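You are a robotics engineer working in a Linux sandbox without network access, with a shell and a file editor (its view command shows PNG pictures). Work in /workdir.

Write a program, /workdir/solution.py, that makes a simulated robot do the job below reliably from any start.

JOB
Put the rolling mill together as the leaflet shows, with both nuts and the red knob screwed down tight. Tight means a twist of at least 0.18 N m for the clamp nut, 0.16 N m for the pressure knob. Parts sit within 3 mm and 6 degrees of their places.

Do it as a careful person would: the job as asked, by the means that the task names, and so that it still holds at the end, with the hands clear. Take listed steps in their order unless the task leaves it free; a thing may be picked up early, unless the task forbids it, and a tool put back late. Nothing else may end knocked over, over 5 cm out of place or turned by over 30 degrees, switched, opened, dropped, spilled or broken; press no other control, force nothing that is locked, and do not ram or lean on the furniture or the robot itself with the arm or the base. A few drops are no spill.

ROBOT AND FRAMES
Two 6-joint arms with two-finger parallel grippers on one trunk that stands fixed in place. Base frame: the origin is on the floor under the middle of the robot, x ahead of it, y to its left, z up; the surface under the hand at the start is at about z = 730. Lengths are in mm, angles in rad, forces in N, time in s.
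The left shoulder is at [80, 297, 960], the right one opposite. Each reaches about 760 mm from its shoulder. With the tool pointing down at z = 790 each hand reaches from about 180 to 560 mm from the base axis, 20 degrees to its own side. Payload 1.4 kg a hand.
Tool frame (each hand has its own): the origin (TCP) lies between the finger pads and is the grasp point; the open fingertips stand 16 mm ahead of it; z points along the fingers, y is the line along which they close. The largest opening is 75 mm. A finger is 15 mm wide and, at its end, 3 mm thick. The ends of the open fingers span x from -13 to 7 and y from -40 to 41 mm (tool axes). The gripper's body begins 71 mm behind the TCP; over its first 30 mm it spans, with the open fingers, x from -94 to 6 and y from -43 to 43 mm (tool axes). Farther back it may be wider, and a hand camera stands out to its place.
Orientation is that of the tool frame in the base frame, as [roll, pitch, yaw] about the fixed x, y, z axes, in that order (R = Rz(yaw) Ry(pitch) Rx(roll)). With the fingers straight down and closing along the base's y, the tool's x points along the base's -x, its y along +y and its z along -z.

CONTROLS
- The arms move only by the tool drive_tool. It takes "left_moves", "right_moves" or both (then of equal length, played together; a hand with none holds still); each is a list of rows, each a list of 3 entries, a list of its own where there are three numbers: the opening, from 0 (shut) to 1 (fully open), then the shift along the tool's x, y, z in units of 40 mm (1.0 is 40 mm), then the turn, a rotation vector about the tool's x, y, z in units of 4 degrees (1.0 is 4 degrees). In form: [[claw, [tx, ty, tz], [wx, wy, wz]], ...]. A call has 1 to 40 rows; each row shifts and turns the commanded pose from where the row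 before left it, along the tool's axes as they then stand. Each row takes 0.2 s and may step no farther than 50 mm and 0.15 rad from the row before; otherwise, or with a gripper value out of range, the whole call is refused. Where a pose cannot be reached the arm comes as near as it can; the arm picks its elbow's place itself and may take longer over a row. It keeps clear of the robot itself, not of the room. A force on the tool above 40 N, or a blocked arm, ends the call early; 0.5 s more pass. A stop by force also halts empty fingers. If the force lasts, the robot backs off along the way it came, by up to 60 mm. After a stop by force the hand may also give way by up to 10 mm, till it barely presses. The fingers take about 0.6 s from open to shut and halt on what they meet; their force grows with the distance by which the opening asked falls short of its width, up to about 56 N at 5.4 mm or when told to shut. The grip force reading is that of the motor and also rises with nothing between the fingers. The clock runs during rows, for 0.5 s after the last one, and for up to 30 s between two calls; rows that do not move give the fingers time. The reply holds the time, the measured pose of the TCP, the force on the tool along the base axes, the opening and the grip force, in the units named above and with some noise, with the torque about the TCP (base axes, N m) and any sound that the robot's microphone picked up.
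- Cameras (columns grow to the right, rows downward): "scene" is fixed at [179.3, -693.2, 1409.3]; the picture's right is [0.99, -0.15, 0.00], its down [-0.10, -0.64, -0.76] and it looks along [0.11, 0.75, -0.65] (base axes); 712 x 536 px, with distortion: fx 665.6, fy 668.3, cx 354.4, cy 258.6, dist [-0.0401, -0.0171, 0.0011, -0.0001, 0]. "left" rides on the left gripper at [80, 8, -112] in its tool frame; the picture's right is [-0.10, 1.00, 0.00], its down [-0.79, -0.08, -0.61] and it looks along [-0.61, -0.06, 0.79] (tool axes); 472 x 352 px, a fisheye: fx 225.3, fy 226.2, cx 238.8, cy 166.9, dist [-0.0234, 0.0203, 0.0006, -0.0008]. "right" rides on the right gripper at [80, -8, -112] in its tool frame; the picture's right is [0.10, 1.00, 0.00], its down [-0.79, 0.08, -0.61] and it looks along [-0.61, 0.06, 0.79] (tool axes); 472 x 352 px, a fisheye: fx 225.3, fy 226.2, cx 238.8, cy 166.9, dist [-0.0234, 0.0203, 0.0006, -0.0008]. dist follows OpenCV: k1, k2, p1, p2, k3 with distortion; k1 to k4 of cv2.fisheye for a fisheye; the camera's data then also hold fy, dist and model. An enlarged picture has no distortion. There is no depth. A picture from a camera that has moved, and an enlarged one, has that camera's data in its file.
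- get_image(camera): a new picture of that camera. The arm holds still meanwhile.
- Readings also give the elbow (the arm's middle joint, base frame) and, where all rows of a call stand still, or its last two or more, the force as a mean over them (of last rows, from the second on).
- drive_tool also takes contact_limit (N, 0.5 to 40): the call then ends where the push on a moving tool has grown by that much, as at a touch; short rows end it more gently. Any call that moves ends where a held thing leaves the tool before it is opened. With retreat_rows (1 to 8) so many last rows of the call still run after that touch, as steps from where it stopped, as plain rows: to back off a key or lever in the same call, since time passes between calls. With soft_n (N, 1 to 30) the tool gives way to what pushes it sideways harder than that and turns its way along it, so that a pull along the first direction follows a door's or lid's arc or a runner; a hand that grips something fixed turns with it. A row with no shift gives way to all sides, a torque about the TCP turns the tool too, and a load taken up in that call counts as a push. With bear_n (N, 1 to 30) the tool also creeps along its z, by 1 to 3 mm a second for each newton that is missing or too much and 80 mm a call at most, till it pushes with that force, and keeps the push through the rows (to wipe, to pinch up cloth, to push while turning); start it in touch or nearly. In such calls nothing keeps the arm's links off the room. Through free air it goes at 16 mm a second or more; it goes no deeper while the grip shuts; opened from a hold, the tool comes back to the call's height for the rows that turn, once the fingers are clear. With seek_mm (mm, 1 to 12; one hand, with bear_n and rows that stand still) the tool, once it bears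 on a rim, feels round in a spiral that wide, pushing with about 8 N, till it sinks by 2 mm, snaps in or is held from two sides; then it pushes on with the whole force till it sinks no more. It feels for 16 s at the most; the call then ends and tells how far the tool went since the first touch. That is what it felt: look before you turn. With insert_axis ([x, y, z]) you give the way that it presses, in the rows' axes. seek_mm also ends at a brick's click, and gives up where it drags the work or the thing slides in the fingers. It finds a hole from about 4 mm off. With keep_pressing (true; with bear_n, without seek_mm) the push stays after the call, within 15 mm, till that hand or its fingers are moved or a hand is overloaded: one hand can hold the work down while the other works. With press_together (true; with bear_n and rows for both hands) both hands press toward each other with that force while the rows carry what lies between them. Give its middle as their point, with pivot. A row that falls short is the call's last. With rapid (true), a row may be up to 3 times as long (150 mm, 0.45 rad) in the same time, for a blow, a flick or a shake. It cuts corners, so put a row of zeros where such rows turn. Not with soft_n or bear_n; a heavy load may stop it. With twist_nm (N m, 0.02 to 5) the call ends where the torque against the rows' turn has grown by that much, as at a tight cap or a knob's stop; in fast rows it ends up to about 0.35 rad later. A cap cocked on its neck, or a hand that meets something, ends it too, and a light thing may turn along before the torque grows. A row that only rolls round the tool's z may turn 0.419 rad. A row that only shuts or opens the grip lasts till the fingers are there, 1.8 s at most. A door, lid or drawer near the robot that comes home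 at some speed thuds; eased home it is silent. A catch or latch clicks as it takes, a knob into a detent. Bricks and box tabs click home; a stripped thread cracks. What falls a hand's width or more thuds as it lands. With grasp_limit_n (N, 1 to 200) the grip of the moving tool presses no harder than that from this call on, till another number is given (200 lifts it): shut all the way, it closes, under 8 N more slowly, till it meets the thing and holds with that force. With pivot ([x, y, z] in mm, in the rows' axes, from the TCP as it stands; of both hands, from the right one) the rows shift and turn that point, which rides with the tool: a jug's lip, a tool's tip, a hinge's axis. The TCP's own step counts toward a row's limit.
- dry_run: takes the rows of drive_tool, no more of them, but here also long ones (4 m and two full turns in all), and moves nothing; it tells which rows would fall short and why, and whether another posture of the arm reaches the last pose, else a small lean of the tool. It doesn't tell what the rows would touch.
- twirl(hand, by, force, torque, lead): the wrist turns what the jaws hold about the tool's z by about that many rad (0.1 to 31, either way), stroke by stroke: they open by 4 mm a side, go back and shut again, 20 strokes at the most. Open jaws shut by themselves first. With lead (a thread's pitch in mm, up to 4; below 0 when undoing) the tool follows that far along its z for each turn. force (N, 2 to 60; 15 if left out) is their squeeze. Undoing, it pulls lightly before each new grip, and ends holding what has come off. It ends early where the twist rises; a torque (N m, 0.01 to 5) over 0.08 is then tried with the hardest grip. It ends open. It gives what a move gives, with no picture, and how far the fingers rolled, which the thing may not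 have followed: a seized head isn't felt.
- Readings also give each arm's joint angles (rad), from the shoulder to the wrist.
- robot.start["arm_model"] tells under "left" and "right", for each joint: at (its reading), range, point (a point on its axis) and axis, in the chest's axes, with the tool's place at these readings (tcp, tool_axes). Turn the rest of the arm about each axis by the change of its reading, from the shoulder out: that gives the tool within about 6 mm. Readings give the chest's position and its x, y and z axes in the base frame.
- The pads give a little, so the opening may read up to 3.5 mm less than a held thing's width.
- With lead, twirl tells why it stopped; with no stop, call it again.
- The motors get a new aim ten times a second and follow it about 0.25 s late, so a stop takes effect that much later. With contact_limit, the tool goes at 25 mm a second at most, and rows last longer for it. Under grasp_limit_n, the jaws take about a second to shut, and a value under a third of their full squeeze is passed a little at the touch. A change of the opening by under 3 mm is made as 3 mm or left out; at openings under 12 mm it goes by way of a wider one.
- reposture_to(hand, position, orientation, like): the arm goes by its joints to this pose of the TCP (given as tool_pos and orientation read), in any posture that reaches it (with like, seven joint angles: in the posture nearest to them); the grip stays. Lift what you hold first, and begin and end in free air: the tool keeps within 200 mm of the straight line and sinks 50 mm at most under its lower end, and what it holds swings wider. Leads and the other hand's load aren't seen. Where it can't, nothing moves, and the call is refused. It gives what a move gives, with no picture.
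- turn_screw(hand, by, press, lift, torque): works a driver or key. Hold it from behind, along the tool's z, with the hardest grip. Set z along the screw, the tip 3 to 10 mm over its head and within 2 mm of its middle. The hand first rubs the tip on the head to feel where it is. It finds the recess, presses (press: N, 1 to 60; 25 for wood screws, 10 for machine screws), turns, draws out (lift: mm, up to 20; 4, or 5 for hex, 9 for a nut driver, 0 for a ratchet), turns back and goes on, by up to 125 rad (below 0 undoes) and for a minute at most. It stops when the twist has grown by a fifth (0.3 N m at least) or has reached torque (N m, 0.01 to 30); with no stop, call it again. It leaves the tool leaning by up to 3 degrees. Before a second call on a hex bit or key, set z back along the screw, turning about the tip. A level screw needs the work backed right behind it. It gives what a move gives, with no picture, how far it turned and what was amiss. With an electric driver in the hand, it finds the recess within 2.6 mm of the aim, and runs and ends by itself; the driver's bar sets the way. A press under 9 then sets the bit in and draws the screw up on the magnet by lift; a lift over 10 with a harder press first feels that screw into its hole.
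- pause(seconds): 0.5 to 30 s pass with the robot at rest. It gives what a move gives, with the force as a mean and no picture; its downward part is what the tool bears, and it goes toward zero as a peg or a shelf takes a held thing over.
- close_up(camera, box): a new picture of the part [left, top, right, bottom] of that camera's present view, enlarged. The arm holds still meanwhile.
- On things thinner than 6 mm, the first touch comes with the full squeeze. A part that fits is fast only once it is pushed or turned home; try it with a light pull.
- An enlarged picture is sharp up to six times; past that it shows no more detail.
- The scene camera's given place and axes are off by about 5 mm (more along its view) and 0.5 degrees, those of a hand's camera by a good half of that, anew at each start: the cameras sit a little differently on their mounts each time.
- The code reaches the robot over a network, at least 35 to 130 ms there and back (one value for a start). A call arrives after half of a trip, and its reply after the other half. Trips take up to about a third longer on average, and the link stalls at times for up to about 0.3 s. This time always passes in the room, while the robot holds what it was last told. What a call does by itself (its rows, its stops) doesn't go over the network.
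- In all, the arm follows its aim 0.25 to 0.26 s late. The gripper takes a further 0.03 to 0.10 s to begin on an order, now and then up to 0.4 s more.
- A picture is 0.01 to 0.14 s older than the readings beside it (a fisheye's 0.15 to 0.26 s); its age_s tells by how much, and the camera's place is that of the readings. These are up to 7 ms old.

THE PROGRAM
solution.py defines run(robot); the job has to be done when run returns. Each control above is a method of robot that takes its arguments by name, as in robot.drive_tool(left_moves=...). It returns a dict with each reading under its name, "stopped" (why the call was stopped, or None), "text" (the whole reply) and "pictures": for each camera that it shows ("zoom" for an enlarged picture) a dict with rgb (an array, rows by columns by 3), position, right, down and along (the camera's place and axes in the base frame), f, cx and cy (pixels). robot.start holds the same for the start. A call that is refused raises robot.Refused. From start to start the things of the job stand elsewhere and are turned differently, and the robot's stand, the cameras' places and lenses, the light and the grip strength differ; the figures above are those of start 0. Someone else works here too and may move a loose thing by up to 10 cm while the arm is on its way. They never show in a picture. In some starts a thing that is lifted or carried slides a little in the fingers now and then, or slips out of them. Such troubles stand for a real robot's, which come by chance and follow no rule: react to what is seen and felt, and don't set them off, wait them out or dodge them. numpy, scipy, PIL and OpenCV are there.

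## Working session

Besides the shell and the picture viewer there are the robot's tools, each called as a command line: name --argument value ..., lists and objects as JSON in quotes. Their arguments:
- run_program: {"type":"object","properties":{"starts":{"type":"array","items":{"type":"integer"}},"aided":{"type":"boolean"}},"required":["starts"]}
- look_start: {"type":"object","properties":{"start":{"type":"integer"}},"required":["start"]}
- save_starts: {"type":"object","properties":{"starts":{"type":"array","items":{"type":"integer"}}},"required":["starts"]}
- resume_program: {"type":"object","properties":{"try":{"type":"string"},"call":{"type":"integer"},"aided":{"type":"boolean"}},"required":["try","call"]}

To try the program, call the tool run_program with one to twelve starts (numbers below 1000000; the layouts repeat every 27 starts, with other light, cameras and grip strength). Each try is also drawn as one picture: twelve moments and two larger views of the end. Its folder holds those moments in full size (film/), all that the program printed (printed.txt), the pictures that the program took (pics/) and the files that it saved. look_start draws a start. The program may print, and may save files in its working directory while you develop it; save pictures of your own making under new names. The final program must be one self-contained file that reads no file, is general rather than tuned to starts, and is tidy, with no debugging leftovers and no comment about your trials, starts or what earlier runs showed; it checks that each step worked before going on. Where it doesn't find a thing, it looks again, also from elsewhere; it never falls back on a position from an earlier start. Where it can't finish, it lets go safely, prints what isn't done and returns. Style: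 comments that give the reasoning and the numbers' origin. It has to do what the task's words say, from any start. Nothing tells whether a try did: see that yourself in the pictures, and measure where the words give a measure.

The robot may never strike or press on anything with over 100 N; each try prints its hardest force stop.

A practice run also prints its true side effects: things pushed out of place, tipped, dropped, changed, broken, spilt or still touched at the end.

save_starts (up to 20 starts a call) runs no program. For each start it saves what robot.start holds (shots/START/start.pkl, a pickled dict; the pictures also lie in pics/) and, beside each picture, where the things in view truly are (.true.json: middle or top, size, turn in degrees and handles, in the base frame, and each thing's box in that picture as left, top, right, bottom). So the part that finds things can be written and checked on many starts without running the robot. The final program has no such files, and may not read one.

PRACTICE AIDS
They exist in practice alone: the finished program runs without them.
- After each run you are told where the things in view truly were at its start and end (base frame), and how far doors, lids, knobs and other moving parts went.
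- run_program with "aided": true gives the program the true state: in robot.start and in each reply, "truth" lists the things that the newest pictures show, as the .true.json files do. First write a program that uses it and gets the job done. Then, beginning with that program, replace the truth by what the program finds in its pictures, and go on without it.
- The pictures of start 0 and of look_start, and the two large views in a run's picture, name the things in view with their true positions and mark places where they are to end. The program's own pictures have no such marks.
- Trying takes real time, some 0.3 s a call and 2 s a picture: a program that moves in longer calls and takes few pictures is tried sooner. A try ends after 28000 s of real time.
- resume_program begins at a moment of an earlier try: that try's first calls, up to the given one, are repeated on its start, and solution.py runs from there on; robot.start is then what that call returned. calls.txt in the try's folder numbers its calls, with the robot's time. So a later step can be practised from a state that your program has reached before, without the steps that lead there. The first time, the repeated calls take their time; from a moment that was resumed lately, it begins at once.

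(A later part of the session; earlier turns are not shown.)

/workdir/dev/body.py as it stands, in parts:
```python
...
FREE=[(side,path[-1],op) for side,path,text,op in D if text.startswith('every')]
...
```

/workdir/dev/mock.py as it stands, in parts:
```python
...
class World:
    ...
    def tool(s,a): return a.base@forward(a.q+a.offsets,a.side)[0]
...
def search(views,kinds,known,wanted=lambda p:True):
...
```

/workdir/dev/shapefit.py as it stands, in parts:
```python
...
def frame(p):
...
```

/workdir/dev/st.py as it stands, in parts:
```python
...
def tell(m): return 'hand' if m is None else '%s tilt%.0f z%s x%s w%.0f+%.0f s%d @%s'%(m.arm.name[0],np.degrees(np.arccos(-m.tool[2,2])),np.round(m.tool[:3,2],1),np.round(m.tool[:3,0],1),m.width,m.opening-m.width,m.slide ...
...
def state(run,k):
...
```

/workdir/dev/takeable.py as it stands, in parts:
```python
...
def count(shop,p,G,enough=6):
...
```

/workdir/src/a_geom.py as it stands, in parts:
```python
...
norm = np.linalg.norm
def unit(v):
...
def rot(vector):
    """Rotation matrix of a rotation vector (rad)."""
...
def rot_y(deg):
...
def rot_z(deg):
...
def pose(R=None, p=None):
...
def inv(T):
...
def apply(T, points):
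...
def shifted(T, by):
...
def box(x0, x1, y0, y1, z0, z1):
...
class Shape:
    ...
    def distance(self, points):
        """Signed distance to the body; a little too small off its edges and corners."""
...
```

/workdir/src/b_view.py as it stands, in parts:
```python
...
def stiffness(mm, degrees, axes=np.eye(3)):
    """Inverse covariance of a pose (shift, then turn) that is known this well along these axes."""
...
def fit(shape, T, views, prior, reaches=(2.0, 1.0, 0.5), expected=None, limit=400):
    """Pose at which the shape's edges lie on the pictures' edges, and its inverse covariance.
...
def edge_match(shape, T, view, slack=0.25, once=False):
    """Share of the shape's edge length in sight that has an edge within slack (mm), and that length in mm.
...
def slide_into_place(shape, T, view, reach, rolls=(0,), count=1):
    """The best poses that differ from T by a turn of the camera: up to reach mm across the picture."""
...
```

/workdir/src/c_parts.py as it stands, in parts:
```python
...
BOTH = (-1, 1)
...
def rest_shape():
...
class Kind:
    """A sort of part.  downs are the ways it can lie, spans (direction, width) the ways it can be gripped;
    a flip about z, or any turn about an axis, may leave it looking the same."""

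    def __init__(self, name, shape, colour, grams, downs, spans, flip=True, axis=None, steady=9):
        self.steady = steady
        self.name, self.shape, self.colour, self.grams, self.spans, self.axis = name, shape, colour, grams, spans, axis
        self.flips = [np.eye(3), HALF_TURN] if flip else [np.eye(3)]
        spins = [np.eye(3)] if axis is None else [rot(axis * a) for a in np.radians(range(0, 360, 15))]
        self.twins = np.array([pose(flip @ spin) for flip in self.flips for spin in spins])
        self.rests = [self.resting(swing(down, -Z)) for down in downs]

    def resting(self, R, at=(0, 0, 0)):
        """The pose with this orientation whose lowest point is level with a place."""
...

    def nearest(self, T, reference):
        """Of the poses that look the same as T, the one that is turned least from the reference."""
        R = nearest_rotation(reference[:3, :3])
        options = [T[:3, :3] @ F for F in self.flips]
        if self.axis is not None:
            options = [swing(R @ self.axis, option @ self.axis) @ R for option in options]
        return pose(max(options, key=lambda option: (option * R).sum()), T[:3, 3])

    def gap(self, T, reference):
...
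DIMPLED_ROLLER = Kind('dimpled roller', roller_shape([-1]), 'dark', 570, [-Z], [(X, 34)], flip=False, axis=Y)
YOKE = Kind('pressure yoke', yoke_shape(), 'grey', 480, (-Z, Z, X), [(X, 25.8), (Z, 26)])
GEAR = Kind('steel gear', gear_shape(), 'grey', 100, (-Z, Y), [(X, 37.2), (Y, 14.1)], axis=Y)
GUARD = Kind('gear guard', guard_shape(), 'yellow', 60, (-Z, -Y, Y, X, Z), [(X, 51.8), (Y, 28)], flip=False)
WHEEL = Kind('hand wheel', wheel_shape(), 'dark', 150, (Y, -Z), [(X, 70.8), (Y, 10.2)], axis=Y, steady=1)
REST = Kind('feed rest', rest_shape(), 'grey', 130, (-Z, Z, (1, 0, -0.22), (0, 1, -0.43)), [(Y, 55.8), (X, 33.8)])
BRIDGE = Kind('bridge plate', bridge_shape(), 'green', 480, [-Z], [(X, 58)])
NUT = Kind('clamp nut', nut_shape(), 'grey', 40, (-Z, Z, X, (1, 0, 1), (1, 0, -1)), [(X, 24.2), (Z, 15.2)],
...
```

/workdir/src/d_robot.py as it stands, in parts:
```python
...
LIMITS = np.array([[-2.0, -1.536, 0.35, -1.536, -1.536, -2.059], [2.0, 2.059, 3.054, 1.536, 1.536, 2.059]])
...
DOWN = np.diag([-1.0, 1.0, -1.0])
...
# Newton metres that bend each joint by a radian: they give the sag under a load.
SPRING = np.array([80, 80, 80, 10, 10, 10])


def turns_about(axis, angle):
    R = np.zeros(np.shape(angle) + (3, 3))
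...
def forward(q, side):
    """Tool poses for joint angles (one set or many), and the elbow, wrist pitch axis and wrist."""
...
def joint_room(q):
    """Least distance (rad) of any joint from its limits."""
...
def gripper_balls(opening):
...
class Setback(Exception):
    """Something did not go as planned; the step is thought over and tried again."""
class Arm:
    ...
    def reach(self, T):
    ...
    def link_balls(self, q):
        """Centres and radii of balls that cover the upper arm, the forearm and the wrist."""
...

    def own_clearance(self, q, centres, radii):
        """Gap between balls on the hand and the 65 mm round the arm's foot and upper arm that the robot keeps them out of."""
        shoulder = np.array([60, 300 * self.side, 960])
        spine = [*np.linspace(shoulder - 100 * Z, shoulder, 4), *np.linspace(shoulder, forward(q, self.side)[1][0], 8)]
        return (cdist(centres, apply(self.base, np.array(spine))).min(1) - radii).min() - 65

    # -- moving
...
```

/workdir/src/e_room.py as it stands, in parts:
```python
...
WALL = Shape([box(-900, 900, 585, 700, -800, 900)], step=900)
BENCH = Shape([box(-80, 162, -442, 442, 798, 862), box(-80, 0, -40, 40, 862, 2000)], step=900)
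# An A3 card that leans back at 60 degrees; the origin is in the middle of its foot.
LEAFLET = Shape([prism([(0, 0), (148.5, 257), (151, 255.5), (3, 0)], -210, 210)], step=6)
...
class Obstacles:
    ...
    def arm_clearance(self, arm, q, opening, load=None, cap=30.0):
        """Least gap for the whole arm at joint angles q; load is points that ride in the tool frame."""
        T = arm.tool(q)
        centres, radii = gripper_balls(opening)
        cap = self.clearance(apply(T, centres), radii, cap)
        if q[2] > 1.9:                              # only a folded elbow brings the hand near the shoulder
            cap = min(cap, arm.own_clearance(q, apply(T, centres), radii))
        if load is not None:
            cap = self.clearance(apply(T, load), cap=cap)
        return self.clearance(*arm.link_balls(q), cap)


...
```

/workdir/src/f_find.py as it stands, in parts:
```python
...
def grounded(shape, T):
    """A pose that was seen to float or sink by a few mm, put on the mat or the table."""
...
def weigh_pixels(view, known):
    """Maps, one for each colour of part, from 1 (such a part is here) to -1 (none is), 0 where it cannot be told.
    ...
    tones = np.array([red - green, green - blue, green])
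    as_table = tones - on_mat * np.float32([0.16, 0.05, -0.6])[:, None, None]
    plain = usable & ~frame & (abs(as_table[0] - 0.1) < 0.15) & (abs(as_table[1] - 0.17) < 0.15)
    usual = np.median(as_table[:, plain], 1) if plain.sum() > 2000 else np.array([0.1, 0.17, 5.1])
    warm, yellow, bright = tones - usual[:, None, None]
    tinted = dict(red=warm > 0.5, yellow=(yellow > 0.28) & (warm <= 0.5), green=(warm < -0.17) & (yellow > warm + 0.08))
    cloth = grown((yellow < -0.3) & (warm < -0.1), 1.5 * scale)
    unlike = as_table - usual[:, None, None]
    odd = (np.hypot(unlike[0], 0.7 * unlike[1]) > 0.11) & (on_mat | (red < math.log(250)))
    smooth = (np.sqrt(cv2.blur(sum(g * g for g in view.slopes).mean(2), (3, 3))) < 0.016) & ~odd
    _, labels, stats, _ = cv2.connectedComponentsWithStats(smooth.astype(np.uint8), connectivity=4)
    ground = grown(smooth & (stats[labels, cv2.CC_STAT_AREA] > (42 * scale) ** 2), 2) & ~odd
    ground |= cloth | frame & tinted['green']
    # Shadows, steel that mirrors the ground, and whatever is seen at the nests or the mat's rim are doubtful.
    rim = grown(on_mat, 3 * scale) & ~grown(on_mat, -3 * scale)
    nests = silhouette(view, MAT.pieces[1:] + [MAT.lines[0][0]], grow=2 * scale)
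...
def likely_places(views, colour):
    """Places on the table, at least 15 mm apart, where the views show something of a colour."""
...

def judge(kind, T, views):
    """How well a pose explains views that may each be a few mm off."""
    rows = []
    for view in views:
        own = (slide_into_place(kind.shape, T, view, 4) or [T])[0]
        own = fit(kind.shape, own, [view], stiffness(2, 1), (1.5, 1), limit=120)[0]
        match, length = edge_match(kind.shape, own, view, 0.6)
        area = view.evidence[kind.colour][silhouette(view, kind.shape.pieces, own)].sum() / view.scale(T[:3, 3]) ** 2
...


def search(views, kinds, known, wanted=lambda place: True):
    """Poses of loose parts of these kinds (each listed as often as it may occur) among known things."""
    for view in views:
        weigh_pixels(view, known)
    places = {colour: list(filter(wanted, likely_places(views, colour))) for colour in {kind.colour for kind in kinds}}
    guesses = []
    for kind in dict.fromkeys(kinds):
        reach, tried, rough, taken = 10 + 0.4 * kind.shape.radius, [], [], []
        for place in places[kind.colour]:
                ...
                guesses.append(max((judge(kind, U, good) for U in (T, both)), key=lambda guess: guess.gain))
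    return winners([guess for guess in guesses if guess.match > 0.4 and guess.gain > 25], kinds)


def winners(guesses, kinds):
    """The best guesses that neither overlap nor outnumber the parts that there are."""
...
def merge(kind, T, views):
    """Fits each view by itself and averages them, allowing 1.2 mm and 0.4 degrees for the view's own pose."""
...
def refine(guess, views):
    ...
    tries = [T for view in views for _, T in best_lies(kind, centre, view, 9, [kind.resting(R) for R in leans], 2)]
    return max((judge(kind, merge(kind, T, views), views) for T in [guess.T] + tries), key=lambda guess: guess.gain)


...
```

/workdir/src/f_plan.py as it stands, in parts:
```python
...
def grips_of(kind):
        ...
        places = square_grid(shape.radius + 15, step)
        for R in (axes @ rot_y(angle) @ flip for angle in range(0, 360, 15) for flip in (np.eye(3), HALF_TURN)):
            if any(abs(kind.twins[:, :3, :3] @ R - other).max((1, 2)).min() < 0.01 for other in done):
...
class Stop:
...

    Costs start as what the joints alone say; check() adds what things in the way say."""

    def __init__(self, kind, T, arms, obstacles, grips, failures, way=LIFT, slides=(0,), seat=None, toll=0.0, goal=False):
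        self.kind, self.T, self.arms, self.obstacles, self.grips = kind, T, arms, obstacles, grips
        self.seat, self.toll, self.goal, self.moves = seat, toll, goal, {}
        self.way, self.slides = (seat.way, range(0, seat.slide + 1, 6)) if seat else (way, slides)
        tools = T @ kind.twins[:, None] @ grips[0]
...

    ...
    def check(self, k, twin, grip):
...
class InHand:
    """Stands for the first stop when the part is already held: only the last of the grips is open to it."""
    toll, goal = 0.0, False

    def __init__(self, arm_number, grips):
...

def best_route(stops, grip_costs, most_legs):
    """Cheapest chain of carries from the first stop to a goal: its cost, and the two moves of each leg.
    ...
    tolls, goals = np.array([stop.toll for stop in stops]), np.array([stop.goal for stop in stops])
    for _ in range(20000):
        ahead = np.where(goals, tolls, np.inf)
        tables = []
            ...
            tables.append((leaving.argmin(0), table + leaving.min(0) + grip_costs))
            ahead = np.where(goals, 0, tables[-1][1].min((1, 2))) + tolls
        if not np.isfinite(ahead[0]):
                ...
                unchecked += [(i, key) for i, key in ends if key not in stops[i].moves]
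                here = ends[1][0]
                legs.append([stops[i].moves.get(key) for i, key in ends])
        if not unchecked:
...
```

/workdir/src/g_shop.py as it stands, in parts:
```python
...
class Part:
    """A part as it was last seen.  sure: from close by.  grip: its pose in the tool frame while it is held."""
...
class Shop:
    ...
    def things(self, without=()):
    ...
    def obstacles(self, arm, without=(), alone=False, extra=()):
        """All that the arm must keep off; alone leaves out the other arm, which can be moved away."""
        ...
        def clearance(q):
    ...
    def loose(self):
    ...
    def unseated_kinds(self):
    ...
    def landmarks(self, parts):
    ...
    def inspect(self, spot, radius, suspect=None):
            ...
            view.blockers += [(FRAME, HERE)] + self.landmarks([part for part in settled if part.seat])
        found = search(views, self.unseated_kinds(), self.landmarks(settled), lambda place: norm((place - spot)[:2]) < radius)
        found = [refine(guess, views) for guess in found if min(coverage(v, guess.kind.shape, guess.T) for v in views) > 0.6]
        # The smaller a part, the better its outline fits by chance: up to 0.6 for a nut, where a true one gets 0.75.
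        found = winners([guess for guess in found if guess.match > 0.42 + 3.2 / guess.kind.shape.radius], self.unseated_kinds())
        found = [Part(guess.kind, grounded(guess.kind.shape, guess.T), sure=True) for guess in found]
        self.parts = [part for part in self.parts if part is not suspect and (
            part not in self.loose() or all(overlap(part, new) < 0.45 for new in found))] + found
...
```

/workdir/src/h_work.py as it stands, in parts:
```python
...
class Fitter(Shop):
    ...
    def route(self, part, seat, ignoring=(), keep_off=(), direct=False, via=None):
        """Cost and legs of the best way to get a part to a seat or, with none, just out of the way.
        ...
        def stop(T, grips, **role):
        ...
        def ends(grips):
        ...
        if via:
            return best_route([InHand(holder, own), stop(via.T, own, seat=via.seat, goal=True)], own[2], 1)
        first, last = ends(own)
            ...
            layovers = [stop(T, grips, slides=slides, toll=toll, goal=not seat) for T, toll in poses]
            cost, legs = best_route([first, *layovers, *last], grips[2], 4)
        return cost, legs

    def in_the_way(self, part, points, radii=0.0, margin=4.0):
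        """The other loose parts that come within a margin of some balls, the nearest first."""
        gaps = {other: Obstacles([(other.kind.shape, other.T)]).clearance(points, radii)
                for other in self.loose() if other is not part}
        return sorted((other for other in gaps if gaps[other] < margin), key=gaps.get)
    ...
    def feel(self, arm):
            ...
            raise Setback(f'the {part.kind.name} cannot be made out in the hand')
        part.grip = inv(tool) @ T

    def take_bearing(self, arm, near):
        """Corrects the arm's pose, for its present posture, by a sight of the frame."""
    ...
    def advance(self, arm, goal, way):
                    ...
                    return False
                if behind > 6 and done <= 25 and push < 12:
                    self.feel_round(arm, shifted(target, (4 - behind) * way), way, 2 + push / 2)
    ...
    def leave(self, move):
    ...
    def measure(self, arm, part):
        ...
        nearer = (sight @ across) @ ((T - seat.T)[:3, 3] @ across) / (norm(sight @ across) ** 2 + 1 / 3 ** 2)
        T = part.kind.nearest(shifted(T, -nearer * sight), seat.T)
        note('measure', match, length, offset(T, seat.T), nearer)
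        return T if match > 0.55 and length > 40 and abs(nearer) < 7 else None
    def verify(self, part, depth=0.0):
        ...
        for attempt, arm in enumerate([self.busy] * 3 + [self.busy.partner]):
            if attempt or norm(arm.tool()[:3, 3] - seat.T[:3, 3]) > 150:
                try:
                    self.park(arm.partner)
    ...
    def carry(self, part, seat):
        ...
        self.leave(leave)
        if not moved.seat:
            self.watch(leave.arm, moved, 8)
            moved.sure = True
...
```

```bash
cd /workdir && python - <<'E'
import re
def sub(f,a,b,n=1):
    s=open('src/'+f).read();assert s.count(a)==n,(f,a,s.count(a));open('src/'+f,'w').write(s.replace(a,b))
# --- guard end for end
sub('f_find.py','''def judge(kind, T, views):
    """How well a pose explains views that may each be a few mm off."""
    rows = []
    for view in views:
        own = (slide_into_place(kind.shape, T, view, 4) or [T])[0]
        own = fit(kind.shape, own, [view], stiffness(2, 1), (1.5, 1), limit=120)[0]
''','''def as_seen(shape, T, view):
    """A pose as it shows in a view whose own pose may be a few mm off."""
    return fit(shape, (slide_into_place(shape, T, view, 4) or [T])[0], [view], stiffness(2, 1), (1.5, 1), limit=120)[0]


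def right_way_round(kind, T, views, trust=0.0):
    """The guard has the same outline end for end.  Which end is open is told by the mm of edge that are
    found, less those that are missed; the pose given has a start of trust mm."""
    if kind is not GUARD:
        return T
    poses = [T, T @ pose(rot_y(180))]
    seen = np.array([[edge_match(kind.shape, as_seen(kind.shape, U, view), view, 0.4, once=True) for view in views] for U in poses])
    return poses[np.argmax(((2 * seen[..., 0] - 1) * seen[..., 1]).sum(1) + [trust, 0])]


def judge(kind, T, views):
    """How well a pose explains the views."""
    rows = []
    for view in views:
        own = as_seen(kind.shape, T, view)
''')
sub('f_find.py','''    return max((judge(kind, merge(kind, T, views), views) for T in [guess.T] + tries), key=lambda guess: guess.gain)
''','''    best = max((judge(kind, merge(kind, T, views), views) for T in [guess.T] + tries), key=lambda guess: guess.gain)
    return best._replace(T=right_way_round(kind, best.T, views))
''')
# --- dark, bluish faces are no ground
sub('f_find.py','''    odd = (np.hypot(unlike[0], 0.7 * unlike[1]) > 0.11) & (on_mat | (red < math.log(250)))
''','''    odd = (np.hypot(unlike[0], 0.7 * unlike[1]) > 0.11) & (on_mat | (red < math.log(250)))
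    odd |= (unlike[1] < -0.05) & (unlike[2] < -0.35)         # shadows are dark as well, but no bluer than the ground
''')
sub('f_find.py','''def search(views, kinds, known, wanted=lambda place: True):
    """Poses of loose parts of these kinds (each listed as often as it may occur) among known things."""
    for view in views:
        weigh_pixels(view, known)
    places = {colour: list(filter(wanted, likely_places(views, colour))) for colour in {kind.colour for kind in kinds}}
    guesses = []
''','''def search(views, kinds, known, wanted=lambda place: True, believed=()):
    """Poses of loose parts of these kinds (each listed as often as it may occur) among known things."""
    for view in views:
        weigh_pixels(view, known)
    places = {colour: list(filter(wanted, likely_places(views, colour))) for colour in {kind.colour for kind in kinds}}
    guesses = [judge(part.kind, merge(part.kind, part.T, views), views) for part in believed]
''')
sub('f_find.py','''    return winners([guess for guess in guesses if guess.match > 0.4 and guess.gain > 25], kinds)
''','''    # Steel may mirror the ground so well that its edges alone have to tell.
    return winners([g for g in guesses if g.match > 0.4 and g.gain > 25 or g.match > telling_match(g.kind) + 0.12], kinds)


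def telling_match(kind):
    """The smaller a part, the better its outline fits by chance: up to 0.6 for a nut, where a true one gets 0.75."""
    return 0.42 + 3.2 / kind.shape.radius
''')
sub('g_shop.py','''        found = search(views, self.unseated_kinds(), self.landmarks(settled), lambda place: norm((place - spot)[:2]) < radius)
''','''        found = search(views, self.unseated_kinds(), self.landmarks(settled), lambda place: norm((place - spot)[:2]) < radius,
                       [part for part in self.loose() if part not in settled])
''')
sub('g_shop.py','''        # The smaller a part, the better its outline fits by chance: up to 0.6 for a nut, where a true one gets 0.75.
        found = winners([guess for guess in found if guess.match > 0.42 + 3.2 / guess.kind.shape.radius], self.unseated_kinds())
        found = [Part(guess.kind, grounded(guess.kind.shape, guess.T), sure=True) for guess in found]
''','''        found = winners([guess for guess in found if guess.match > telling_match(guess.kind)], self.unseated_kinds())
        # A part is sure if it shows whole, and large enough.
        found = [Part(kind, grounded(kind.shape, T), norm((T[:3, 3] - spot)[:2]) - 8 < radius - kind.shape.radius < 70)
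                 for kind, T, _, _ in found]
''')
sub('h_work.py','''        part.grip = inv(tool) @ T

''','''        part.grip = inv(tool) @ right_way_round(part.kind, T, [view], 50)
        if gap(tool @ part.grip, T)[1] > 90:
            raise Setback(f'the {part.kind.name} is the other way round')

''')
sub('h_work.py','''        T = part.kind.nearest(shifted(T, -nearer * sight), seat.T)
''','''        T = part.kind.nearest(shifted(right_way_round(part.kind, T, [view], 50), -nearer * sight), seat.T)
''')
sub('h_work.py','''            if attempt or norm(arm.tool()[:3, 3] - seat.T[:3, 3]) > 150:
''','''            # Mostly the view of the hand that has just let go will do, but the guard's top has to be seen.
            if attempt or seat.kind is GUARD or norm(arm.tool()[:3, 3] - seat.T[:3, 3]) > 150:
''')
sub('h_work.py','if behind > 6 and done <= 25 and push < 12:','if behind > 4.5 and done <= 25 and push < 12:')
# --- the robot's own keep-out
sub('d_robot.py','''    def own_clearance(self, q, centres, radii):
        """Gap between balls on the hand and the 65 mm round the arm's foot and upper arm that the robot keeps them out of."""
        shoulder = np.array([60, 300 * self.side, 960])
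        spine = [*np.linspace(shoulder - 100 * Z, shoulder, 4), *np.linspace(shoulder, forward(q, self.side)[1][0], 8)]
        return (cdist(centres, apply(self.base, np.array(spine))).min(1) - radii).min() - 65
''','''    def own_clearance(self, q, opening):
        """Gap between the hand and what the robot keeps it out of, as dry runs show: 65 mm round the arm's foot and
        upper arm, and 8 mm round its bench.  That goes by the command, which may lead by another 8 mm."""
        (T, joints), (centres, radii) = forward(q, self.side), gripper_balls(opening)
        shoulder, centres = np.array([60, 300 * self.side, 960]), apply(T, centres)
        spine = [*np.linspace(shoulder - 100 * Z, shoulder, 4), *np.linspace(shoulder, joints[0], 8)]
        return (np.minimum(cdist(centres, spine).min(1) - 65, BENCH.distance(centres) - 16) - radii).min()
''')
sub('d_robot.py','''SPRING = np.array([80, 80, 80, 10, 10, 10])
''','''SPRING = np.array([80, 80, 80, 10, 10, 10])
# The beam that both arms stand on, and the pole behind it, in the base frame.
BENCH = Shape([box(-80, 162, -442, 442, 798, 862), box(-80, 0, -40, 40, 862, 2000)], step=900)
''')
sub('e_room.py','''BENCH = Shape([box(-80, 162, -442, 442, 798, 862), box(-80, 0, -40, 40, 862, 2000)], step=900)
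''','')
sub('e_room.py','''        if q[2] > 1.9:                              # only a folded elbow brings the hand near the shoulder
            cap = min(cap, arm.own_clearance(q, apply(T, centres), radii))
''','''        if q[2] > 1.9 or abs(q[0]) > 0.6:           # only then can the hand be near the robot itself
            cap = min(cap, arm.own_clearance(q, opening))
''')
# --- letting go at a slant
sub('f_plan.py','''seat=None, toll=0.0, goal=False):''','''seat=None, toll=0.0, goal=False,
                 tips_to=None):''')
sub('f_plan.py','''        self.seat, self.toll, self.goal, self.moves = seat, toll, goal, {}
''','''        self.seat, self.toll, self.goal, self.tips_to, self.moves = seat, toll, goal, tips_to, {}
''')
sub('f_plan.py','''check() adds what things in the way say."""''','''check() adds what things in the way say.
    A part that is let go at a slant tips to another stop, and goes on from there."""''')
sub('f_plan.py','''    toll, goal = 0.0, False
''','''    toll, goal, tips_to = 0.0, False, None
''')
sub('f_plan.py','''    for _ in range(20000):
''','''    lands = [stops.index(stop.tips_to or stop) for stop in stops]
    for _ in range(20000):
''')
sub('f_plan.py','''tables[-1][1].min((1, 2))) + tolls''','''tables[-1][1].min((1, 2))[lands]) + tolls''')
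sub('f_plan.py','''                here = ends[1][0]
''','''                here = lands[ends[1][0]]
''')
sub('h_work.py','''            cost, legs = best_route([first, *layovers, *last], grips[2], 4)
''','''            cost, legs = best_route([first, *layovers, *last], grips[2], 4)
            if not legs and all(np.isfinite(end.cost).any() for end in (first, *last)):
                # Near the ground the hand can tilt through 75 degrees only, so a part may have to tip the last 15 by itself.
                layovers += [stop(T, grips, slides=slides, toll=level.toll + 8, goal=not seat, tips_to=level)
                             for level in layovers[:150] for T in kind.slants(level.T, 15)]
                cost, legs = best_route([first, *layovers, *last], grips[2], 4)
''')
sub('h_work.py','''        if not moved.seat:
            self.watch''','''        if not moved.seat and not leave.stop.tips_to:
            self.watch''')
sub('h_work.py','''stop(via.T, own, seat=via.seat, goal=True)]''','''stop(via.T, own, seat=via.seat, goal=True)]''')
sub('c_parts.py','''    def nearest(self, T, reference):''','''    def slants(self, T, degrees):
        """Poses on the mat that are tipped from T toward either end of each of the part's axes."""
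        hinges = [np.cross(Z, axis) for axis in T[:3, :3].T if abs(axis[2]) < 0.9]
        return [self.resting(rot(unit(hinge) * math.radians(s * degrees)) @ T[:3, :3], T[:3, 3] * [1, 1, 0])
                for hinge in hinges for s in BOTH]

    def nearest(self, T, reference):''')
E
sed -n 1,60p dev/body.py; cat dev/mock.py | head -120
```

```text
from lib import *
import re,collections,types
D=pickle.load(open('/workdir/runs/031_start49/dry.pkl','rb'))
start=pickle.load(open('/workdir/shots/0/start.pkl','rb'));R=types.SimpleNamespace(start=start);ARM={1:Arm(R,'left'),-1:Arm(R,'right')}
S=[];c=collections.Counter()
for side,path,text,op in D:
    m=re.search(r'\(row (\d+): ([^;]*); short by ([\d.]+) mm and ([\d.]+)',text)
    c[m.group(2) if m else text[:40]]+=1
    if m and 'body' in m.group(2) and int(m.group(1))>14: S.append((side,path[int(m.group(1))-2],op,float(m.group(3)),float(m.group(4)),path[13:int(m.group(1))-2]))
FREE=[(side,path[-1],op) for side,path,text,op in D if text.startswith('every')]
if __name__=='__main__':
    print(c,len(S))
    G=collections.defaultdict(list)
    for side,q,op,sh,sr,_ in S:
        a=ARM[side];T=a.tool(q);cen,r=gripper_balls(op);P=apply(T,cen);lc,lr=a.link_balls(q)
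        d=np.r_[BENCH.distance(P)-r,BENCH.distance(lc)-lr];i=d.argmin();p=np.vstack([P,lc])[i]
        part='link%d'%(i-len(P)) if i>=len(P) else 'tip' if cen[i,2]>-20 else 'finger' if r[i]==0 else {6:'rail',14:'body',33:'wrist',10:'stalk',22:'cam'}[r[i]]
        face='pole' if p[2]>900 and p[0]<100 and abs(p[1])<130 else 'top' if p[0]<162 and p[2]>862 else 'front' if 798<p[2]<862 else 'edge' if p[2]>862 else 'under'
        if a.own_clearance(q,P,r)<8: face='column'
        if abs(p[1])>440: face='end'
        G[face,part].append(d[i])
    for k in sorted(G): print(k,len(G[k]),np.percentile(G[k],[0,10,50,90,100]).round())
    print(np.percentile([s[3] for s in S],[0,10,50,90,100]))
"""Offline smoke test: ideal sight, backlash joints, no contact.  python dev/mock.py RUN [first] [fault]"""
import sys;sys.path.insert(0,'/workdir/dev')
import lib,types,traceback
from st import *
G=lib.__dict__
class World:
    Refused=RuntimeError
    def __init__(s): s.clock=0;s.calls=0
    def reply(s,stopped=None):
        r=dict(stopped=stopped,text='the commanded pose is now the measured one' if stopped else '',clock=s.clock)
        for a in s.A.values():
            T=forward(a.q,a.side)[0];n=a.name
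            r.update({n+'_tool_pos':T[:3,3].tolist(),n+'_orientation':[math.atan2(T[2,1],T[2,2]),-math.asin(T[2,0]),math.atan2(T[1,0],T[0,0])],n+'_width':a.w,n+'_joint angles':[0]*7,n+'_ft_torque':[0,0,0],n+'_force':[0,0,0]})
        return r
    def tool(s,a): return a.base@forward(a.q+a.offsets,a.side)[0]
    def drive_tool(s,left_moves=None,right_moves=None,twist_nm=None,**k):
        a=s.A['left' if left_moves else 'right'];rows=left_moves or right_moves;s.calls+=1;assert len(rows)<=40;had=a.held
        for claw,t,w in rows:
            assert norm(t)*40<=50 and np.radians(4*norm(w))<=.15 and 0<=claw<=1
            a.cmd=a.cmd@pose(rot(np.radians(4*np.array(w))),40*np.array(t));s.clock+=.2
            q=backward(a.cmd,a.side);assert np.isfinite(q).all()
            if joint_room(q)<-.01: print('   OUT OF REACH',q)
            sag=EMPTY_SAG
            if had and a.held and claw*75<a.w and not(len(rows)==2 and claw==0):
                h=(a.base@forward(a.q+a.offsets+np.vstack([np.zeros(6),1e-4*np.eye(6)]),a.side)[0]@a.grip)[:,2,3];sag=sag+(h[1:]-h[0])/1e-4*9.81e-6*a.held.kind.grams/SPRING
            was=s.tool(a);a.q=np.clip(a.q,q-sag-FRICTION*.8,q-sag+FRICTION*.8);T=s.tool(a);w=claw*75
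            if a.held and a.held.on is not None:
                a.held.turns-=rotvec(T[:3,:3]@was[:3,:3].T)[2]/6.283;a.held.T=shifted(a.held.on.T,-min(a.held.turns,6)*a.held.kind.pitch*Z)
                if a.held.turns>6 and twist_nm: a.cmd=forward(a.q,a.side)[0];return s.reply('the torque grew by the amount asked')
            elif a.held and w<a.w:
                a.held.T=T@a.grip
                if FAULT and s.rng.random()<FAULT and a.held.T[2,3]>60:
                    p=a.held;a.held=None;a.w=0;at=p.T[:3,3]*[1,1,0]
                    if abs(at[:2]).max()<120: at[1]=np.sign(at[1])*170
                    p.T=shifted(p.kind.rests[0],at+ground_level(at)*Z);print('   DROP',p.kind.name,at.round());a.cmd=forward(a.q,a.side)[0];return s.reply('the held thing left the tool')
            if a.held and w>a.w+2:
                p=a.held;a.held=None
                for seat in SEATS:
                    if seat.kind is p.kind and p.on is None and norm(np.cross(p.T[:3,3]-seat.T[:3,3],unit(seat.way[0])))<4 and norm(p.T[:3,3]-seat.T[:3,3])<seat.slide+6:
                        p.T=seat.T
                        if seat.twist: p.on=seat;p.turns=0
                        break
            if not a.held and w<a.w:
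                for p in s.parts:
                    line=apply(inv(p.T)@T,[(x,y,z) for x in(-14,-8,-3,1,5) for z in range(-8,15,2) if x>finger_cut(z)[0] for y in np.arange(-a.w/2,a.w/2,.25)]).reshape(-1,len(np.arange(-a.w/2,a.w/2,.25)),3)
                    inside=(p.kind.shape.distance(line.reshape(-1,3))<0).reshape(len(line),-1).any(0)
                    if inside.any():
                        i=np.flatnonzero(inside);width=(i[-1]-i[0])*.25
                        if w<width: a.held=p;a.w=width-1;p.T=p.T if p.on else shifted(p.T,-T[:3,1]*((i[-1]+i[0])/8-len(inside)/8));a.grip=inv(T)@p.T;break
            if not a.held: a.w=w
        s.clock+=.6;return s.reply()
    def close_up(s,camera,box):
        a=s.A[camera];T=forward(a.q,a.side)[0]@a.given_mount;s.calls+=1
        return dict(pictures=dict(zoom=dict(rgb=np.zeros((472,472,3),np.uint8),right=T[:3,0],down=T[:3,1],along=T[:3,2],position=T[:3,3],f=100.,cx=236,cy=236)))
    def get_image(s,camera): return dict(s.reply(),**s.close_up(camera,None))
    def reposture_to(s,hand,position,orientation,like):
        a=s.A[hand];r,p,y=orientation;a.cmd=pose(rot(Z*y)@rot(Y*p)@rot(X*r),position);return s.reply()
    def pause(s,seconds): s.clock+=seconds;return s.reply()
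def follow_up(view,shape,T,prior,reach,tries=()):
    if shape is FRAME: return HERE,.9,500
    near=[p for p in W.parts if p.kind.shape is shape and norm(p.T[:3,3]-T[:3,3])<reach+6]
    return (near[0].kind.nearest(near[0].T,T),.9,300) if near else (T,.1,300)
def search(views,kinds,known,wanted=lambda p:True):
    return [Guess(p.kind,p.T,.9,100) for p in W.parts if p.kind in kinds and wanted(p.T[:3,3]) and not any(a.held is p for a in W.A.values()) and all(sh is not p.kind.shape or norm(T[:3,3]-p.T[:3,3])>9 for sh,T in known)]
def note(tag,*w):
    if tag=='SETBACK' and not isinstance(w[0],Setback): print('CRASH',''.join(traceback.format_exception(w[0])))
    if QUIET and tag=='route': return
    if tag=='route': print('  ',w[0],' | '.join(tell(a)+' > '+tell(b) for a,b in w[1]))
    elif tag in('arc','jam') or os.environ.get('V') and tag in('measure','end','lined up','width','near','advance'): print('  ',tag,*w)
G.update(follow_up=follow_up,search=search,register=lambda v:None,refine=lambda g,v:g,weigh_pixels=lambda *a:None,likely_places=lambda *a:[],note=note)
import os;QUIET=os.environ.get('Q');run=sys.argv[1];first=int(sys.argv[2]) if len(sys.argv)>2 else 0;FAULT=float(sys.argv[3]) if len(sys.argv)>3 else 0
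k0=min([int(f.split('state')[1][:-4]) for f in glob.glob(f'/workdir/runs/{run}/state*.pkl')],default=0)
shop,SEATS=state(run,k0);W=World();W.rng=np.random.default_rng(1);shop.robot=W
for seat in SEATS[:first]:
    if not seat.part: p=next(p for p in shop.loose() if p.kind is seat.kind);p.T=shifted(seat.T,-6*Z*(p.kind.pitch if seat.twist else 0));p.seat=seat;seat.part=p
W.parts=[types.SimpleNamespace(kind=p.kind,T=p.T,on=None) for p in shop.parts]
W.A={a.name:types.SimpleNamespace(name=a.name,side=a.side,q=a.q,cmd=a.aim,w=a.opening,held=None,base=a.base,offsets=a.offsets,given_mount=a.given_mount) for a in shop.arms}
for a in shop.arms: a.robot=W
if first==0 or os.environ.get('ROOM'): shop.make_room(SEATS);print('room',W.clock)
for k,seat in enumerate(SEATS[:int(os.environ.get("LAST",15))+1]):
    if k>=first:
        t=time.process_time();c=W.clock;ok=shop.install(seat);print(k,seat.kind.name,'ok' if ok else 'FAILED','cpu %.0f sim %.0f'%(time.process_time()-t,W.clock-c),flush=True)
        if not ok:
            if any(a.held for a in shop.arms): sys.exit()
            p=min((p for p in shop.loose() if p.kind is seat.kind),key=lambda p:not p.sure);w=min(W.parts,key=lambda w:norm(w.T-p.T));w.T=p.T=seat.T;p.seat=seat;seat.part=p
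for seat in SEATS[9:12]*("LAST" not in os.environ): print(shop.install(seat))
shop.clear_hands()
print('total sim',W.clock,'calls',W.calls)
```

```bash
cd /workdir/dev && sed -i 's/if a.own_clearance(q,P,r)<8: face=.column./if d[i]>25: face="column"/' body.py && sed -i 's/def search(views,kinds,known,wanted=lambda p:True):/def search(views,kinds,known,wanted=lambda p:True,believed=()):/; s/G.update(follow_up/G.update(right_way_round=lambda k,T,*a:T,follow_up/' mock.py && OMP_NUM_THREADS=1 python body.py | cut -c1-200
```

```text
Counter({"the arm would meet the robot's body": 802, 'every row is in reach': 756, 'the arm would meet the other arm': 31}) 796
('column', 'finger') 1 [25. 25. 25. 25. 25.]
('column', 'link0') 1 [75. 75. 75. 75. 75.]
('column', 'link3') 4 [27. 28. 32. 53. 61.]
('column', 'rail') 1 [25. 25. 25. 25. 25.]
('column', 'tip') 11 [25. 26. 31. 66. 76.]
('edge', 'body') 31 [-1.  0.  9. 15. 20.]
('edge', 'cam') 8 [-2.  1.  9. 17. 18.]
('edge', 'finger') 106 [ 1.  3.  9. 18. 24.]
('edge', 'link10') 1 [5. 5. 5. 5. 5.]
('edge', 'link11') 2 [-0.  0.  3.  6.  6.]
('edge', 'link9') 1 [-1. -1. -1. -1. -1.]
('edge', 'rail') 24 [-1.  5. 11. 19. 20.]
('edge', 'stalk') 1 [3. 3. 3. 3. 3.]
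('edge', 'tip') 82 [ 1.  2.  8. 17. 20.]
('edge', 'wrist') 1 [1. 1. 1. 1. 1.]
('end', 'body') 9 [ 2.  3.  9. 15. 18.]
('end', 'cam') 3 [ 5.  6. 10. 10. 10.]
('end', 'finger') 26 [-2.  0.  6. 16. 22.]
('end', 'rail') 4 [ 6.  9. 14. 15. 16.]
('end', 'tip') 13 [-2.  1.  4. 16. 25.]
('front', 'body') 15 [-1. -1.  7. 17. 18.]
('front', 'cam') 12 [-2. -2. -0.  8. 16.]
('front', 'finger') 136 [-2. -1.  1. 15. 24.]
('front', 'link10') 2 [-2. -1. -1. -1. -1.]
('front', 'link9') 1 [-2. -2. -2. -2. -2.]
('front', 'rail') 12 [ 5. 13. 20. 24. 25.]
('front', 'tip') 154 [-2. -2.  2. 15. 25.]
('pole', 'cam') 1 [-0. -0. -0. -0. -0.]
('pole', 'link3') 2 [12. 12. 13. 13. 13.]
('pole', 'link4') 1 [9. 9. 9. 9. 9.]
('pole', 'link9') 1 [-2. -2. -2. -2. -2.]
('top', 'cam') 15 [-1.  3.  6. 13. 17.]
('top', 'finger') 19 [ 0.  0.  3.  9. 24.]
('top', 'tip') 36 [ 0.  1.  4. 13. 21.]
('under', 'body') 2 [12. 12. 13. 14. 15.]
('under', 'cam') 1 [10. 10. 10. 10. 10.]
('under', 'finger') 21 [ 0.  3. 12. 17. 21.]
('under', 'rail') 1 [16. 16. 16. 16. 16.]
('under', 'tip') 34 [ 1.  2. 11. 18. 24.]
[3. 3. 4. 6. 7.]
```

```bash
cd /workdir/dev && cat > t.py <<'E'
from body import *
def d(side,q,op,extra):
    a=ARM[side];T,J=forward(q,side);cen,r=gripper_balls(op);cen=np.vstack([cen,extra[:,:3]]);r=np.r_[r,extra[:,3]];P=apply(T,cen);lc,lr=a.link_balls(q)
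    sh=np.array([60,300*side,960]);spine=[*np.linspace(sh-100*Z,sh,4),*np.linspace(sh,J[0],8)]
    return min((BENCH.distance(P)-r).min(),(BENCH.distance(lc)-lr).min(),(cdist(P,spine).min(1)-r-65).min())
for extra in (np.zeros((0,4)),np.array([(-88,0,-87,22),(0,0,-87,22.)])):
  for OP in (None,75):
    a=[d(s[0],s[1],OP or s[2],extra) for s in S];b=[d(s[0],s[1],OP or s[2],extra) for s in FREE]
    print(len(extra),OP,np.percentile(a,[0,5,25,50,75,90,95,99]).round(),np.percentile(b,[0,1,5]).round())
E
OMP_NUM_THREADS=1 python t.py
```

```text
0 None [-2. -1.  1.  5. 12. 17. 20. 25.] [-26.  -5.  -4.]
0 75 [-11.  -4.  -1.  -0.   1.   3.   4.   8.] [-26.  -6.  -5.]
2 None [-8. -2.  1.  5. 12. 17. 20. 25.] [-26.  -7.  -5.]
2 75 [-11.  -5.  -1.  -0.   1.   3.   4.   8.] [-26.  -8.  -5.]
```

```bash
cd /workdir && python - <<'E'
def sub(f,a,b,n=1):
    s=open('src/'+f).read();assert s.count(a)==n,(f,a,s.count(a));open('src/'+f,'w').write(s.replace(a,b))
sub('d_robot.py','''as dry runs show: 65 mm round the arm's foot and
        upper arm, and 8 mm round its bench.  That goes by the command, which may lead by another 8 mm."""
        (T, joints), (centres, radii) = forward(q, self.side), gripper_balls(opening)
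        shoulder, centres = np.array([60, 300 * self.side, 960]), apply(T, centres)
''','''as dry_run shows it: the bench, and 65 mm round
        the arm's foot and upper arm.  It reckons with a stouter gripper body, and with the command, which leads by some mm."""
        (T, joints), (centres, radii) = forward(q, self.side), gripper_balls(opening)
        centres, radii = apply(T, np.vstack([centres, (-88, 0, -87), (0, 0, -87)])), np.r_[radii, 22, 22]
        shoulder = np.array([60, 300 * self.side, 960])
''')
sub('d_robot.py','BENCH.distance(centres) - 16','BENCH.distance(centres) - 8')
sub('f_plan.py','for angle in range(0, 360, 15) for flip','for angle in np.arange(0, 360, kind.grip_step) for flip')
sub('c_parts.py','''flip=True, axis=None, steady=9):
        self.steady = steady
''','''flip=True, axis=None, steady=9, grip_step=15):
        self.steady, self.grip_step = steady, grip_step
''')
sub('c_parts.py','''    a flip about z, or any turn about an axis, may leave it looking the same."""''','''    a flip about z, or any turn about an axis, may leave it looking the same.  It is only set down in the first
    steady ways of lying, and grips are tried grip_step degrees apart."""''')
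sub('c_parts.py','''REST = Kind('feed rest', rest_shape(), 'grey', 130, (-Z, Z, (1, 0, -0.22), (0, 1, -0.43)), [(Y, 55.8), (X, 33.8)])
''','''# Between the mill and the robot there may be room for the hand within only 10 degrees.
REST = Kind('feed rest', rest_shape(), 'grey', 130, (-Z, Z, (1, 0, -0.22), (0, 1, -0.43)), [(Y, 55.8), (X, 33.8)], grip_step=7.5)
''')
E
cat > dev/conn.py <<'E'
"""conn.py LAYOUT..: can each kind get from each way of lying to its seat?"""
from st import *
import os
for L in sys.argv[1:]:
    shop,seats=state(L,0);shop.parts=[];print('L',L,end=' ')
    for k,seat in enumerate(seats):
        kind=seat.kind;r=[]
        if str(k) in os.environ.get('K',str(k)).split(','):
          for rest in kind.rests[:int(os.environ.get('R',9))]:
            p=Part(kind,shifted(pose(rot_z(20))@rest,[-20,-215,0]),True);shop.parts.append(p);t=time.time();c,legs=shop.route(p,seat);shop.parts.pop();r.append('%.0f/%d%s'%(c,len(legs),'t'*sum(bool(l[1].stop.tips_to) for l in legs))+('(%.0fs)'%(time.time()-t) if time.time()-t>15 else ''))
          print(k,kind.name.split()[-1],*r,end='; ',flush=True)
        p=Part(kind,seat.T);p.seat=seat;seat.part=p;shop.parts.append(p)
    print()
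E
cd dev && (OMP_NUM_THREADS=1 timeout 560 python conn.py 22 > o1.txt 2>&1 & OMP_NUM_THREADS=1 timeout 560 python conn.py 14 > o2.txt 2>&1; wait); cat o1.txt o2.txt
```

```text
L 22 0 block 5/1 17/2 25/3(46s) 5/1; 1 block 11/2 18/2 26/3(44s) 6/1; 2 roller 8/1; 3 block 4/1 17/2 12/2 17/2(26s); 4 block 5/1 17/2 12/2 17/2(28s); 5 roller 3/1; 6 yoke 3/1 inf/0 inf/0; 7 gear 5/1 7/1; 8 gear 5/1 7/1; 9 guard 3/1 11/2(27s) 5/1 12/2(23s) 21/3(102s); 10 wheel 5/1 4/1(20s); L 14 0 block 5/1 17/2 25/3(28s) 14/2(18s); 1 block 8/1 18/2 19/2 16/2; 2 roller 5/1; 3 block 4/1 16/2 13/2 15/2(17s); 4 block 4/1 16/2 13/2 8/1; 5 roller 3/1; 6 yoke 4/1 inf/0 inf/0; 7 gear 5/1 7/1; 8 gear 5/1 7/1; 9 guard 3/1 11/2 3/1 22/3(131s) 20/3(56s); 10 wheel 14/2 4/1(15s); 11 rest 3/1 26/2t(16s) 4/1 11/2(38s); 12 plate 5/1; 13 nut 4/1 27/2t(24s) 5/1 17/2(21s) 4/1; 
```

```bash
cd /workdir && sed -i "s/YOKE = Kind('pressure yoke', yoke_shape(), 'grey', 480, (-Z, Z, X),/YOKE = Kind('pressure yoke', yoke_shape(), 'grey', 480, (-Z, Z, X, Y),/" src/c_parts.py && cd dev && (R=1 OMP_NUM_THREADS=1 timeout 560 python conn.py 22 1 6 2 0 13 11 18 8 7 3 16 15 > o1.txt 2>&1 & K=6,14,15 OMP_NUM_THREADS=1 timeout 560 python conn.py 14 > o2.txt 2>&1; wait); sed 's/[0-9]* [a-z]\{3,\} //g' o1.txt; cat o2.txt
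```

```text
L 22 5/1; 11/2; 8/1; 4/1; 5/1; 3/1; 3/1; 5/1(15s); 5/1; 3/1; 5/1; inf/0(34s); 5/1; 4/1; 4/1; 4/1; 
L 1 5/1; 4/1; 6/1; 4/1; 3/1; 3/1; 3/1; 5/1(18s); 5/1(19s); 3/1; 5/1; 6/1(21s); 5/1; 4/1; 4/1; 4/1; 
L 6 5/1; 4/1; 6/1; 4/1; 3/1; 3/1; 3/1; 4/1(18s); 4/1(17s); 3/1; 5/1; 4/1(21s); 5/1; 4/1; 4/1; 4/1; 
L 2 5/1; 8/1; 6/1; 4/1; 4/1; 3/1; 3/1; 5/1; 5/1; 3/1; 5/1; 3/1; 5/1; 4/1; 4/1; 4/1; 
L 0 5/1; 8/1; 6/1; 4/1; 4/1; 3/1; 3/1; 5/1(17s); 5/1(16s); L 14 6 yoke 4/1 17/2 18/2 12/2; 14 nut 4/1 27/2t(24s) 5/1 17/2(21s) 4/1; 15 knob 4/1 inf/0; 
```

```bash
cd /workdir/dev && cat > t.py <<'E'
from why2 import *
for L in ('22','1'):
    shop,seats=state(L,0);shop.parts=[]
    for seat in seats[:11]: p=Part(seat.kind,seat.T);p.seat=seat;seat.part=p;shop.parts.append(p)
    seat=seats[11]
    for arm in shop.arms:
        ob=shop.obstacles(arm,alone=True)
        for tilt in (-7,0,7,15,22,30):
          s=''
          for dx in (-8,8):
            T=pose(rot_y(-tilt)@DOWN,seat.T[:3,3]+[dx,0,35]);r=[]
            for by in (0*Z,*seat.way):
                q=arm.reach(shifted(T,by));c,rr=gripper_balls(63)
                r.append((joint_room(q),np.minimum(q-LIMITS[0],LIMITS[1]-q).argmin(),arm.own_clearance(q,63),ob.clearance(apply(arm.tool(q),c),rr),ob.clearance(*arm.link_balls(q))))
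            r=np.array(r);s+=' | room %s j%d own %s hand %.0f link %.0f'%(r[:,0].round(2),r[-1,1],r[:,2].round(),r[:,3].min(),r[:,4].min())
          print(L,arm.name[0],tilt,s)
E
OMP_NUM_THREADS=1 python t.py | sed 's/  */ /g'
```

```text
22 l -7 | room [0.6 0.52 0.47] j3 own [52. 76. 93.] hand -8 link 30 | room [0.57 0.49 0.44] j3 own [ 52. 76. 101.] hand -6 link 30
22 l 0 | room [0.72 0.64 0.58] j3 own [43. 67. 82.] hand -6 link 30 | room [0.69 0.61 0.56] j3 own [43. 67. 92.] hand -8 link 30
22 l 7 | room [0.83 0.75 0.68] j3 own [32. 56. 71.] hand -7 link 30 | room [0.81 0.73 0.66] j3 own [32. 56. 81.] hand -6 link 30
22 l 15 | room [0.96 0.87 0.79] j3 own [17. 41. 59.] hand -4 link 30 | room [0.95 0.86 0.78] j3 own [17. 41. 66.] hand -7 link 30
22 l 22 | room [1. 0.98 0.88] j3 own [ 3. 27. 52.] hand -0 link 30 | room [1.04 0.98 0.88] j3 own [ 3. 27. 52.] hand -6 link 30
22 l 30 | room [0.9 0.94 0.95] j2 own [-15. 9. 34.] hand -7 link 30 | room [0.94 0.98 0.98] j2 own [-14. 9. 34.] hand -6 link 30
22 r -7 | room [0.47 0.4 0.36] j3 own [52. 76. 93.] hand -8 link 30 | room [0.43 0.36 0.33] j3 own [ 52. 76. 101.] hand -6 link 30
22 r 0 | room [0.59 0.52 0.47] j3 own [43. 67. 82.] hand -6 link 30 | room [0.56 0.49 0.44] j3 own [43. 67. 92.] hand -8 link 30
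22 r 7 | room [0.71 0.63 0.57] j3 own [32. 56. 71.] hand -7 link 30 | room [0.68 0.6 0.55] j3 own [32. 56. 81.] hand -6 link 30
22 r 15 | room [0.83 0.75 0.67] j3 own [17. 41. 59.] hand -4 link 30 | room [0.81 0.73 0.66] j3 own [17. 41. 66.] hand -7 link 30
22 r 22 | room [0.93 0.85 0.76] j3 own [ 3. 27. 52.] hand -0 link 30 | room [0.93 0.85 0.76] j3 own [ 3. 27. 52.] hand -6 link 30
22 r 30 | room [0.94 0.94 0.87] j3 own [-15. 9. 34.] hand -7 link 30 | room [0.98 0.97 0.87] j3 own [-14. 9. 34.] hand -6 link 30
1 l -7 | room [0.66 0.58 0.52] j3 own [52. 76. 93.] hand -8 link 30 | room [0.63 0.55 0.5 ] j3 own [ 52. 76. 101.] hand -6 link 30
1 l 0 | room [0.78 0.7 0.63] j3 own [43. 67. 82.] hand -6 link 30 | room [0.76 0.67 0.61] j3 own [43. 67. 92.] hand -8 link 30
1 l 7 | room [0.9 0.81 0.73] j3 own [32. 56. 71.] hand -7 link 30 | room [0.88 0.8 0.72] j3 own [32. 56. 81.] hand -6 link 30
1 l 15 | room [0.92 0.94 0.84] j3 own [17. 41. 59.] hand -4 link 30 | room [0.97 0.93 0.84] j3 own [17. 41. 66.] hand -7 link 30
1 l 22 | room [0.82 0.86 0.87] j2 own [ 3. 27. 52.] hand -0 link 30 | room [0.87 0.91 0.91] j2 own [ 3. 27. 52.] hand -6 link 30
1 l 30 | room [0.72 0.76 0.77] j2 own [-15. 9. 34.] hand -7 link 30 | room [0.76 0.8 0.8 ] j2 own [-14. 9. 34.] hand -6 link 30
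1 r -7 | room [0.33 0.25 0.23] j3 own [52. 76. 93.] hand -8 link 30 | room [0.27 0.19 0.17] j3 own [ 52. 76. 101.] hand -6 link 30
1 r 0 | room [0.46 0.38 0.34] j3 own [43. 67. 82.] hand -6 link 30 | room [0.42 0.34 0.31] j3 own [43. 67. 92.] hand -8 link 30
1 r 7 | room [0.58 0.5 0.45] j3 own [32. 56. 71.] hand -7 link 30 | room [0.55 0.47 0.42] j3 own [32. 56. 81.] hand -6 link 30
1 r 15 | room [0.7 0.62 0.56] j3 own [17. 41. 59.] hand -4 link 30 | room [0.68 0.61 0.54] j3 own [17. 41. 66.] hand -7 link 30
1 r 22 | room [0.8 0.73 0.65] j3 own [ 3. 27. 52.] hand -0 link 30 | room [0.79 0.72 0.64] j3 own [ 3. 27. 52.] hand -6 link 30
1 r 30 | room [0.89 0.84 0.75] j3 own [-15. 9. 34.] hand -7 link 30 | room [0.92 0.84 0.75] j3 own [-14. 9. 34.] hand -6 link 30
```

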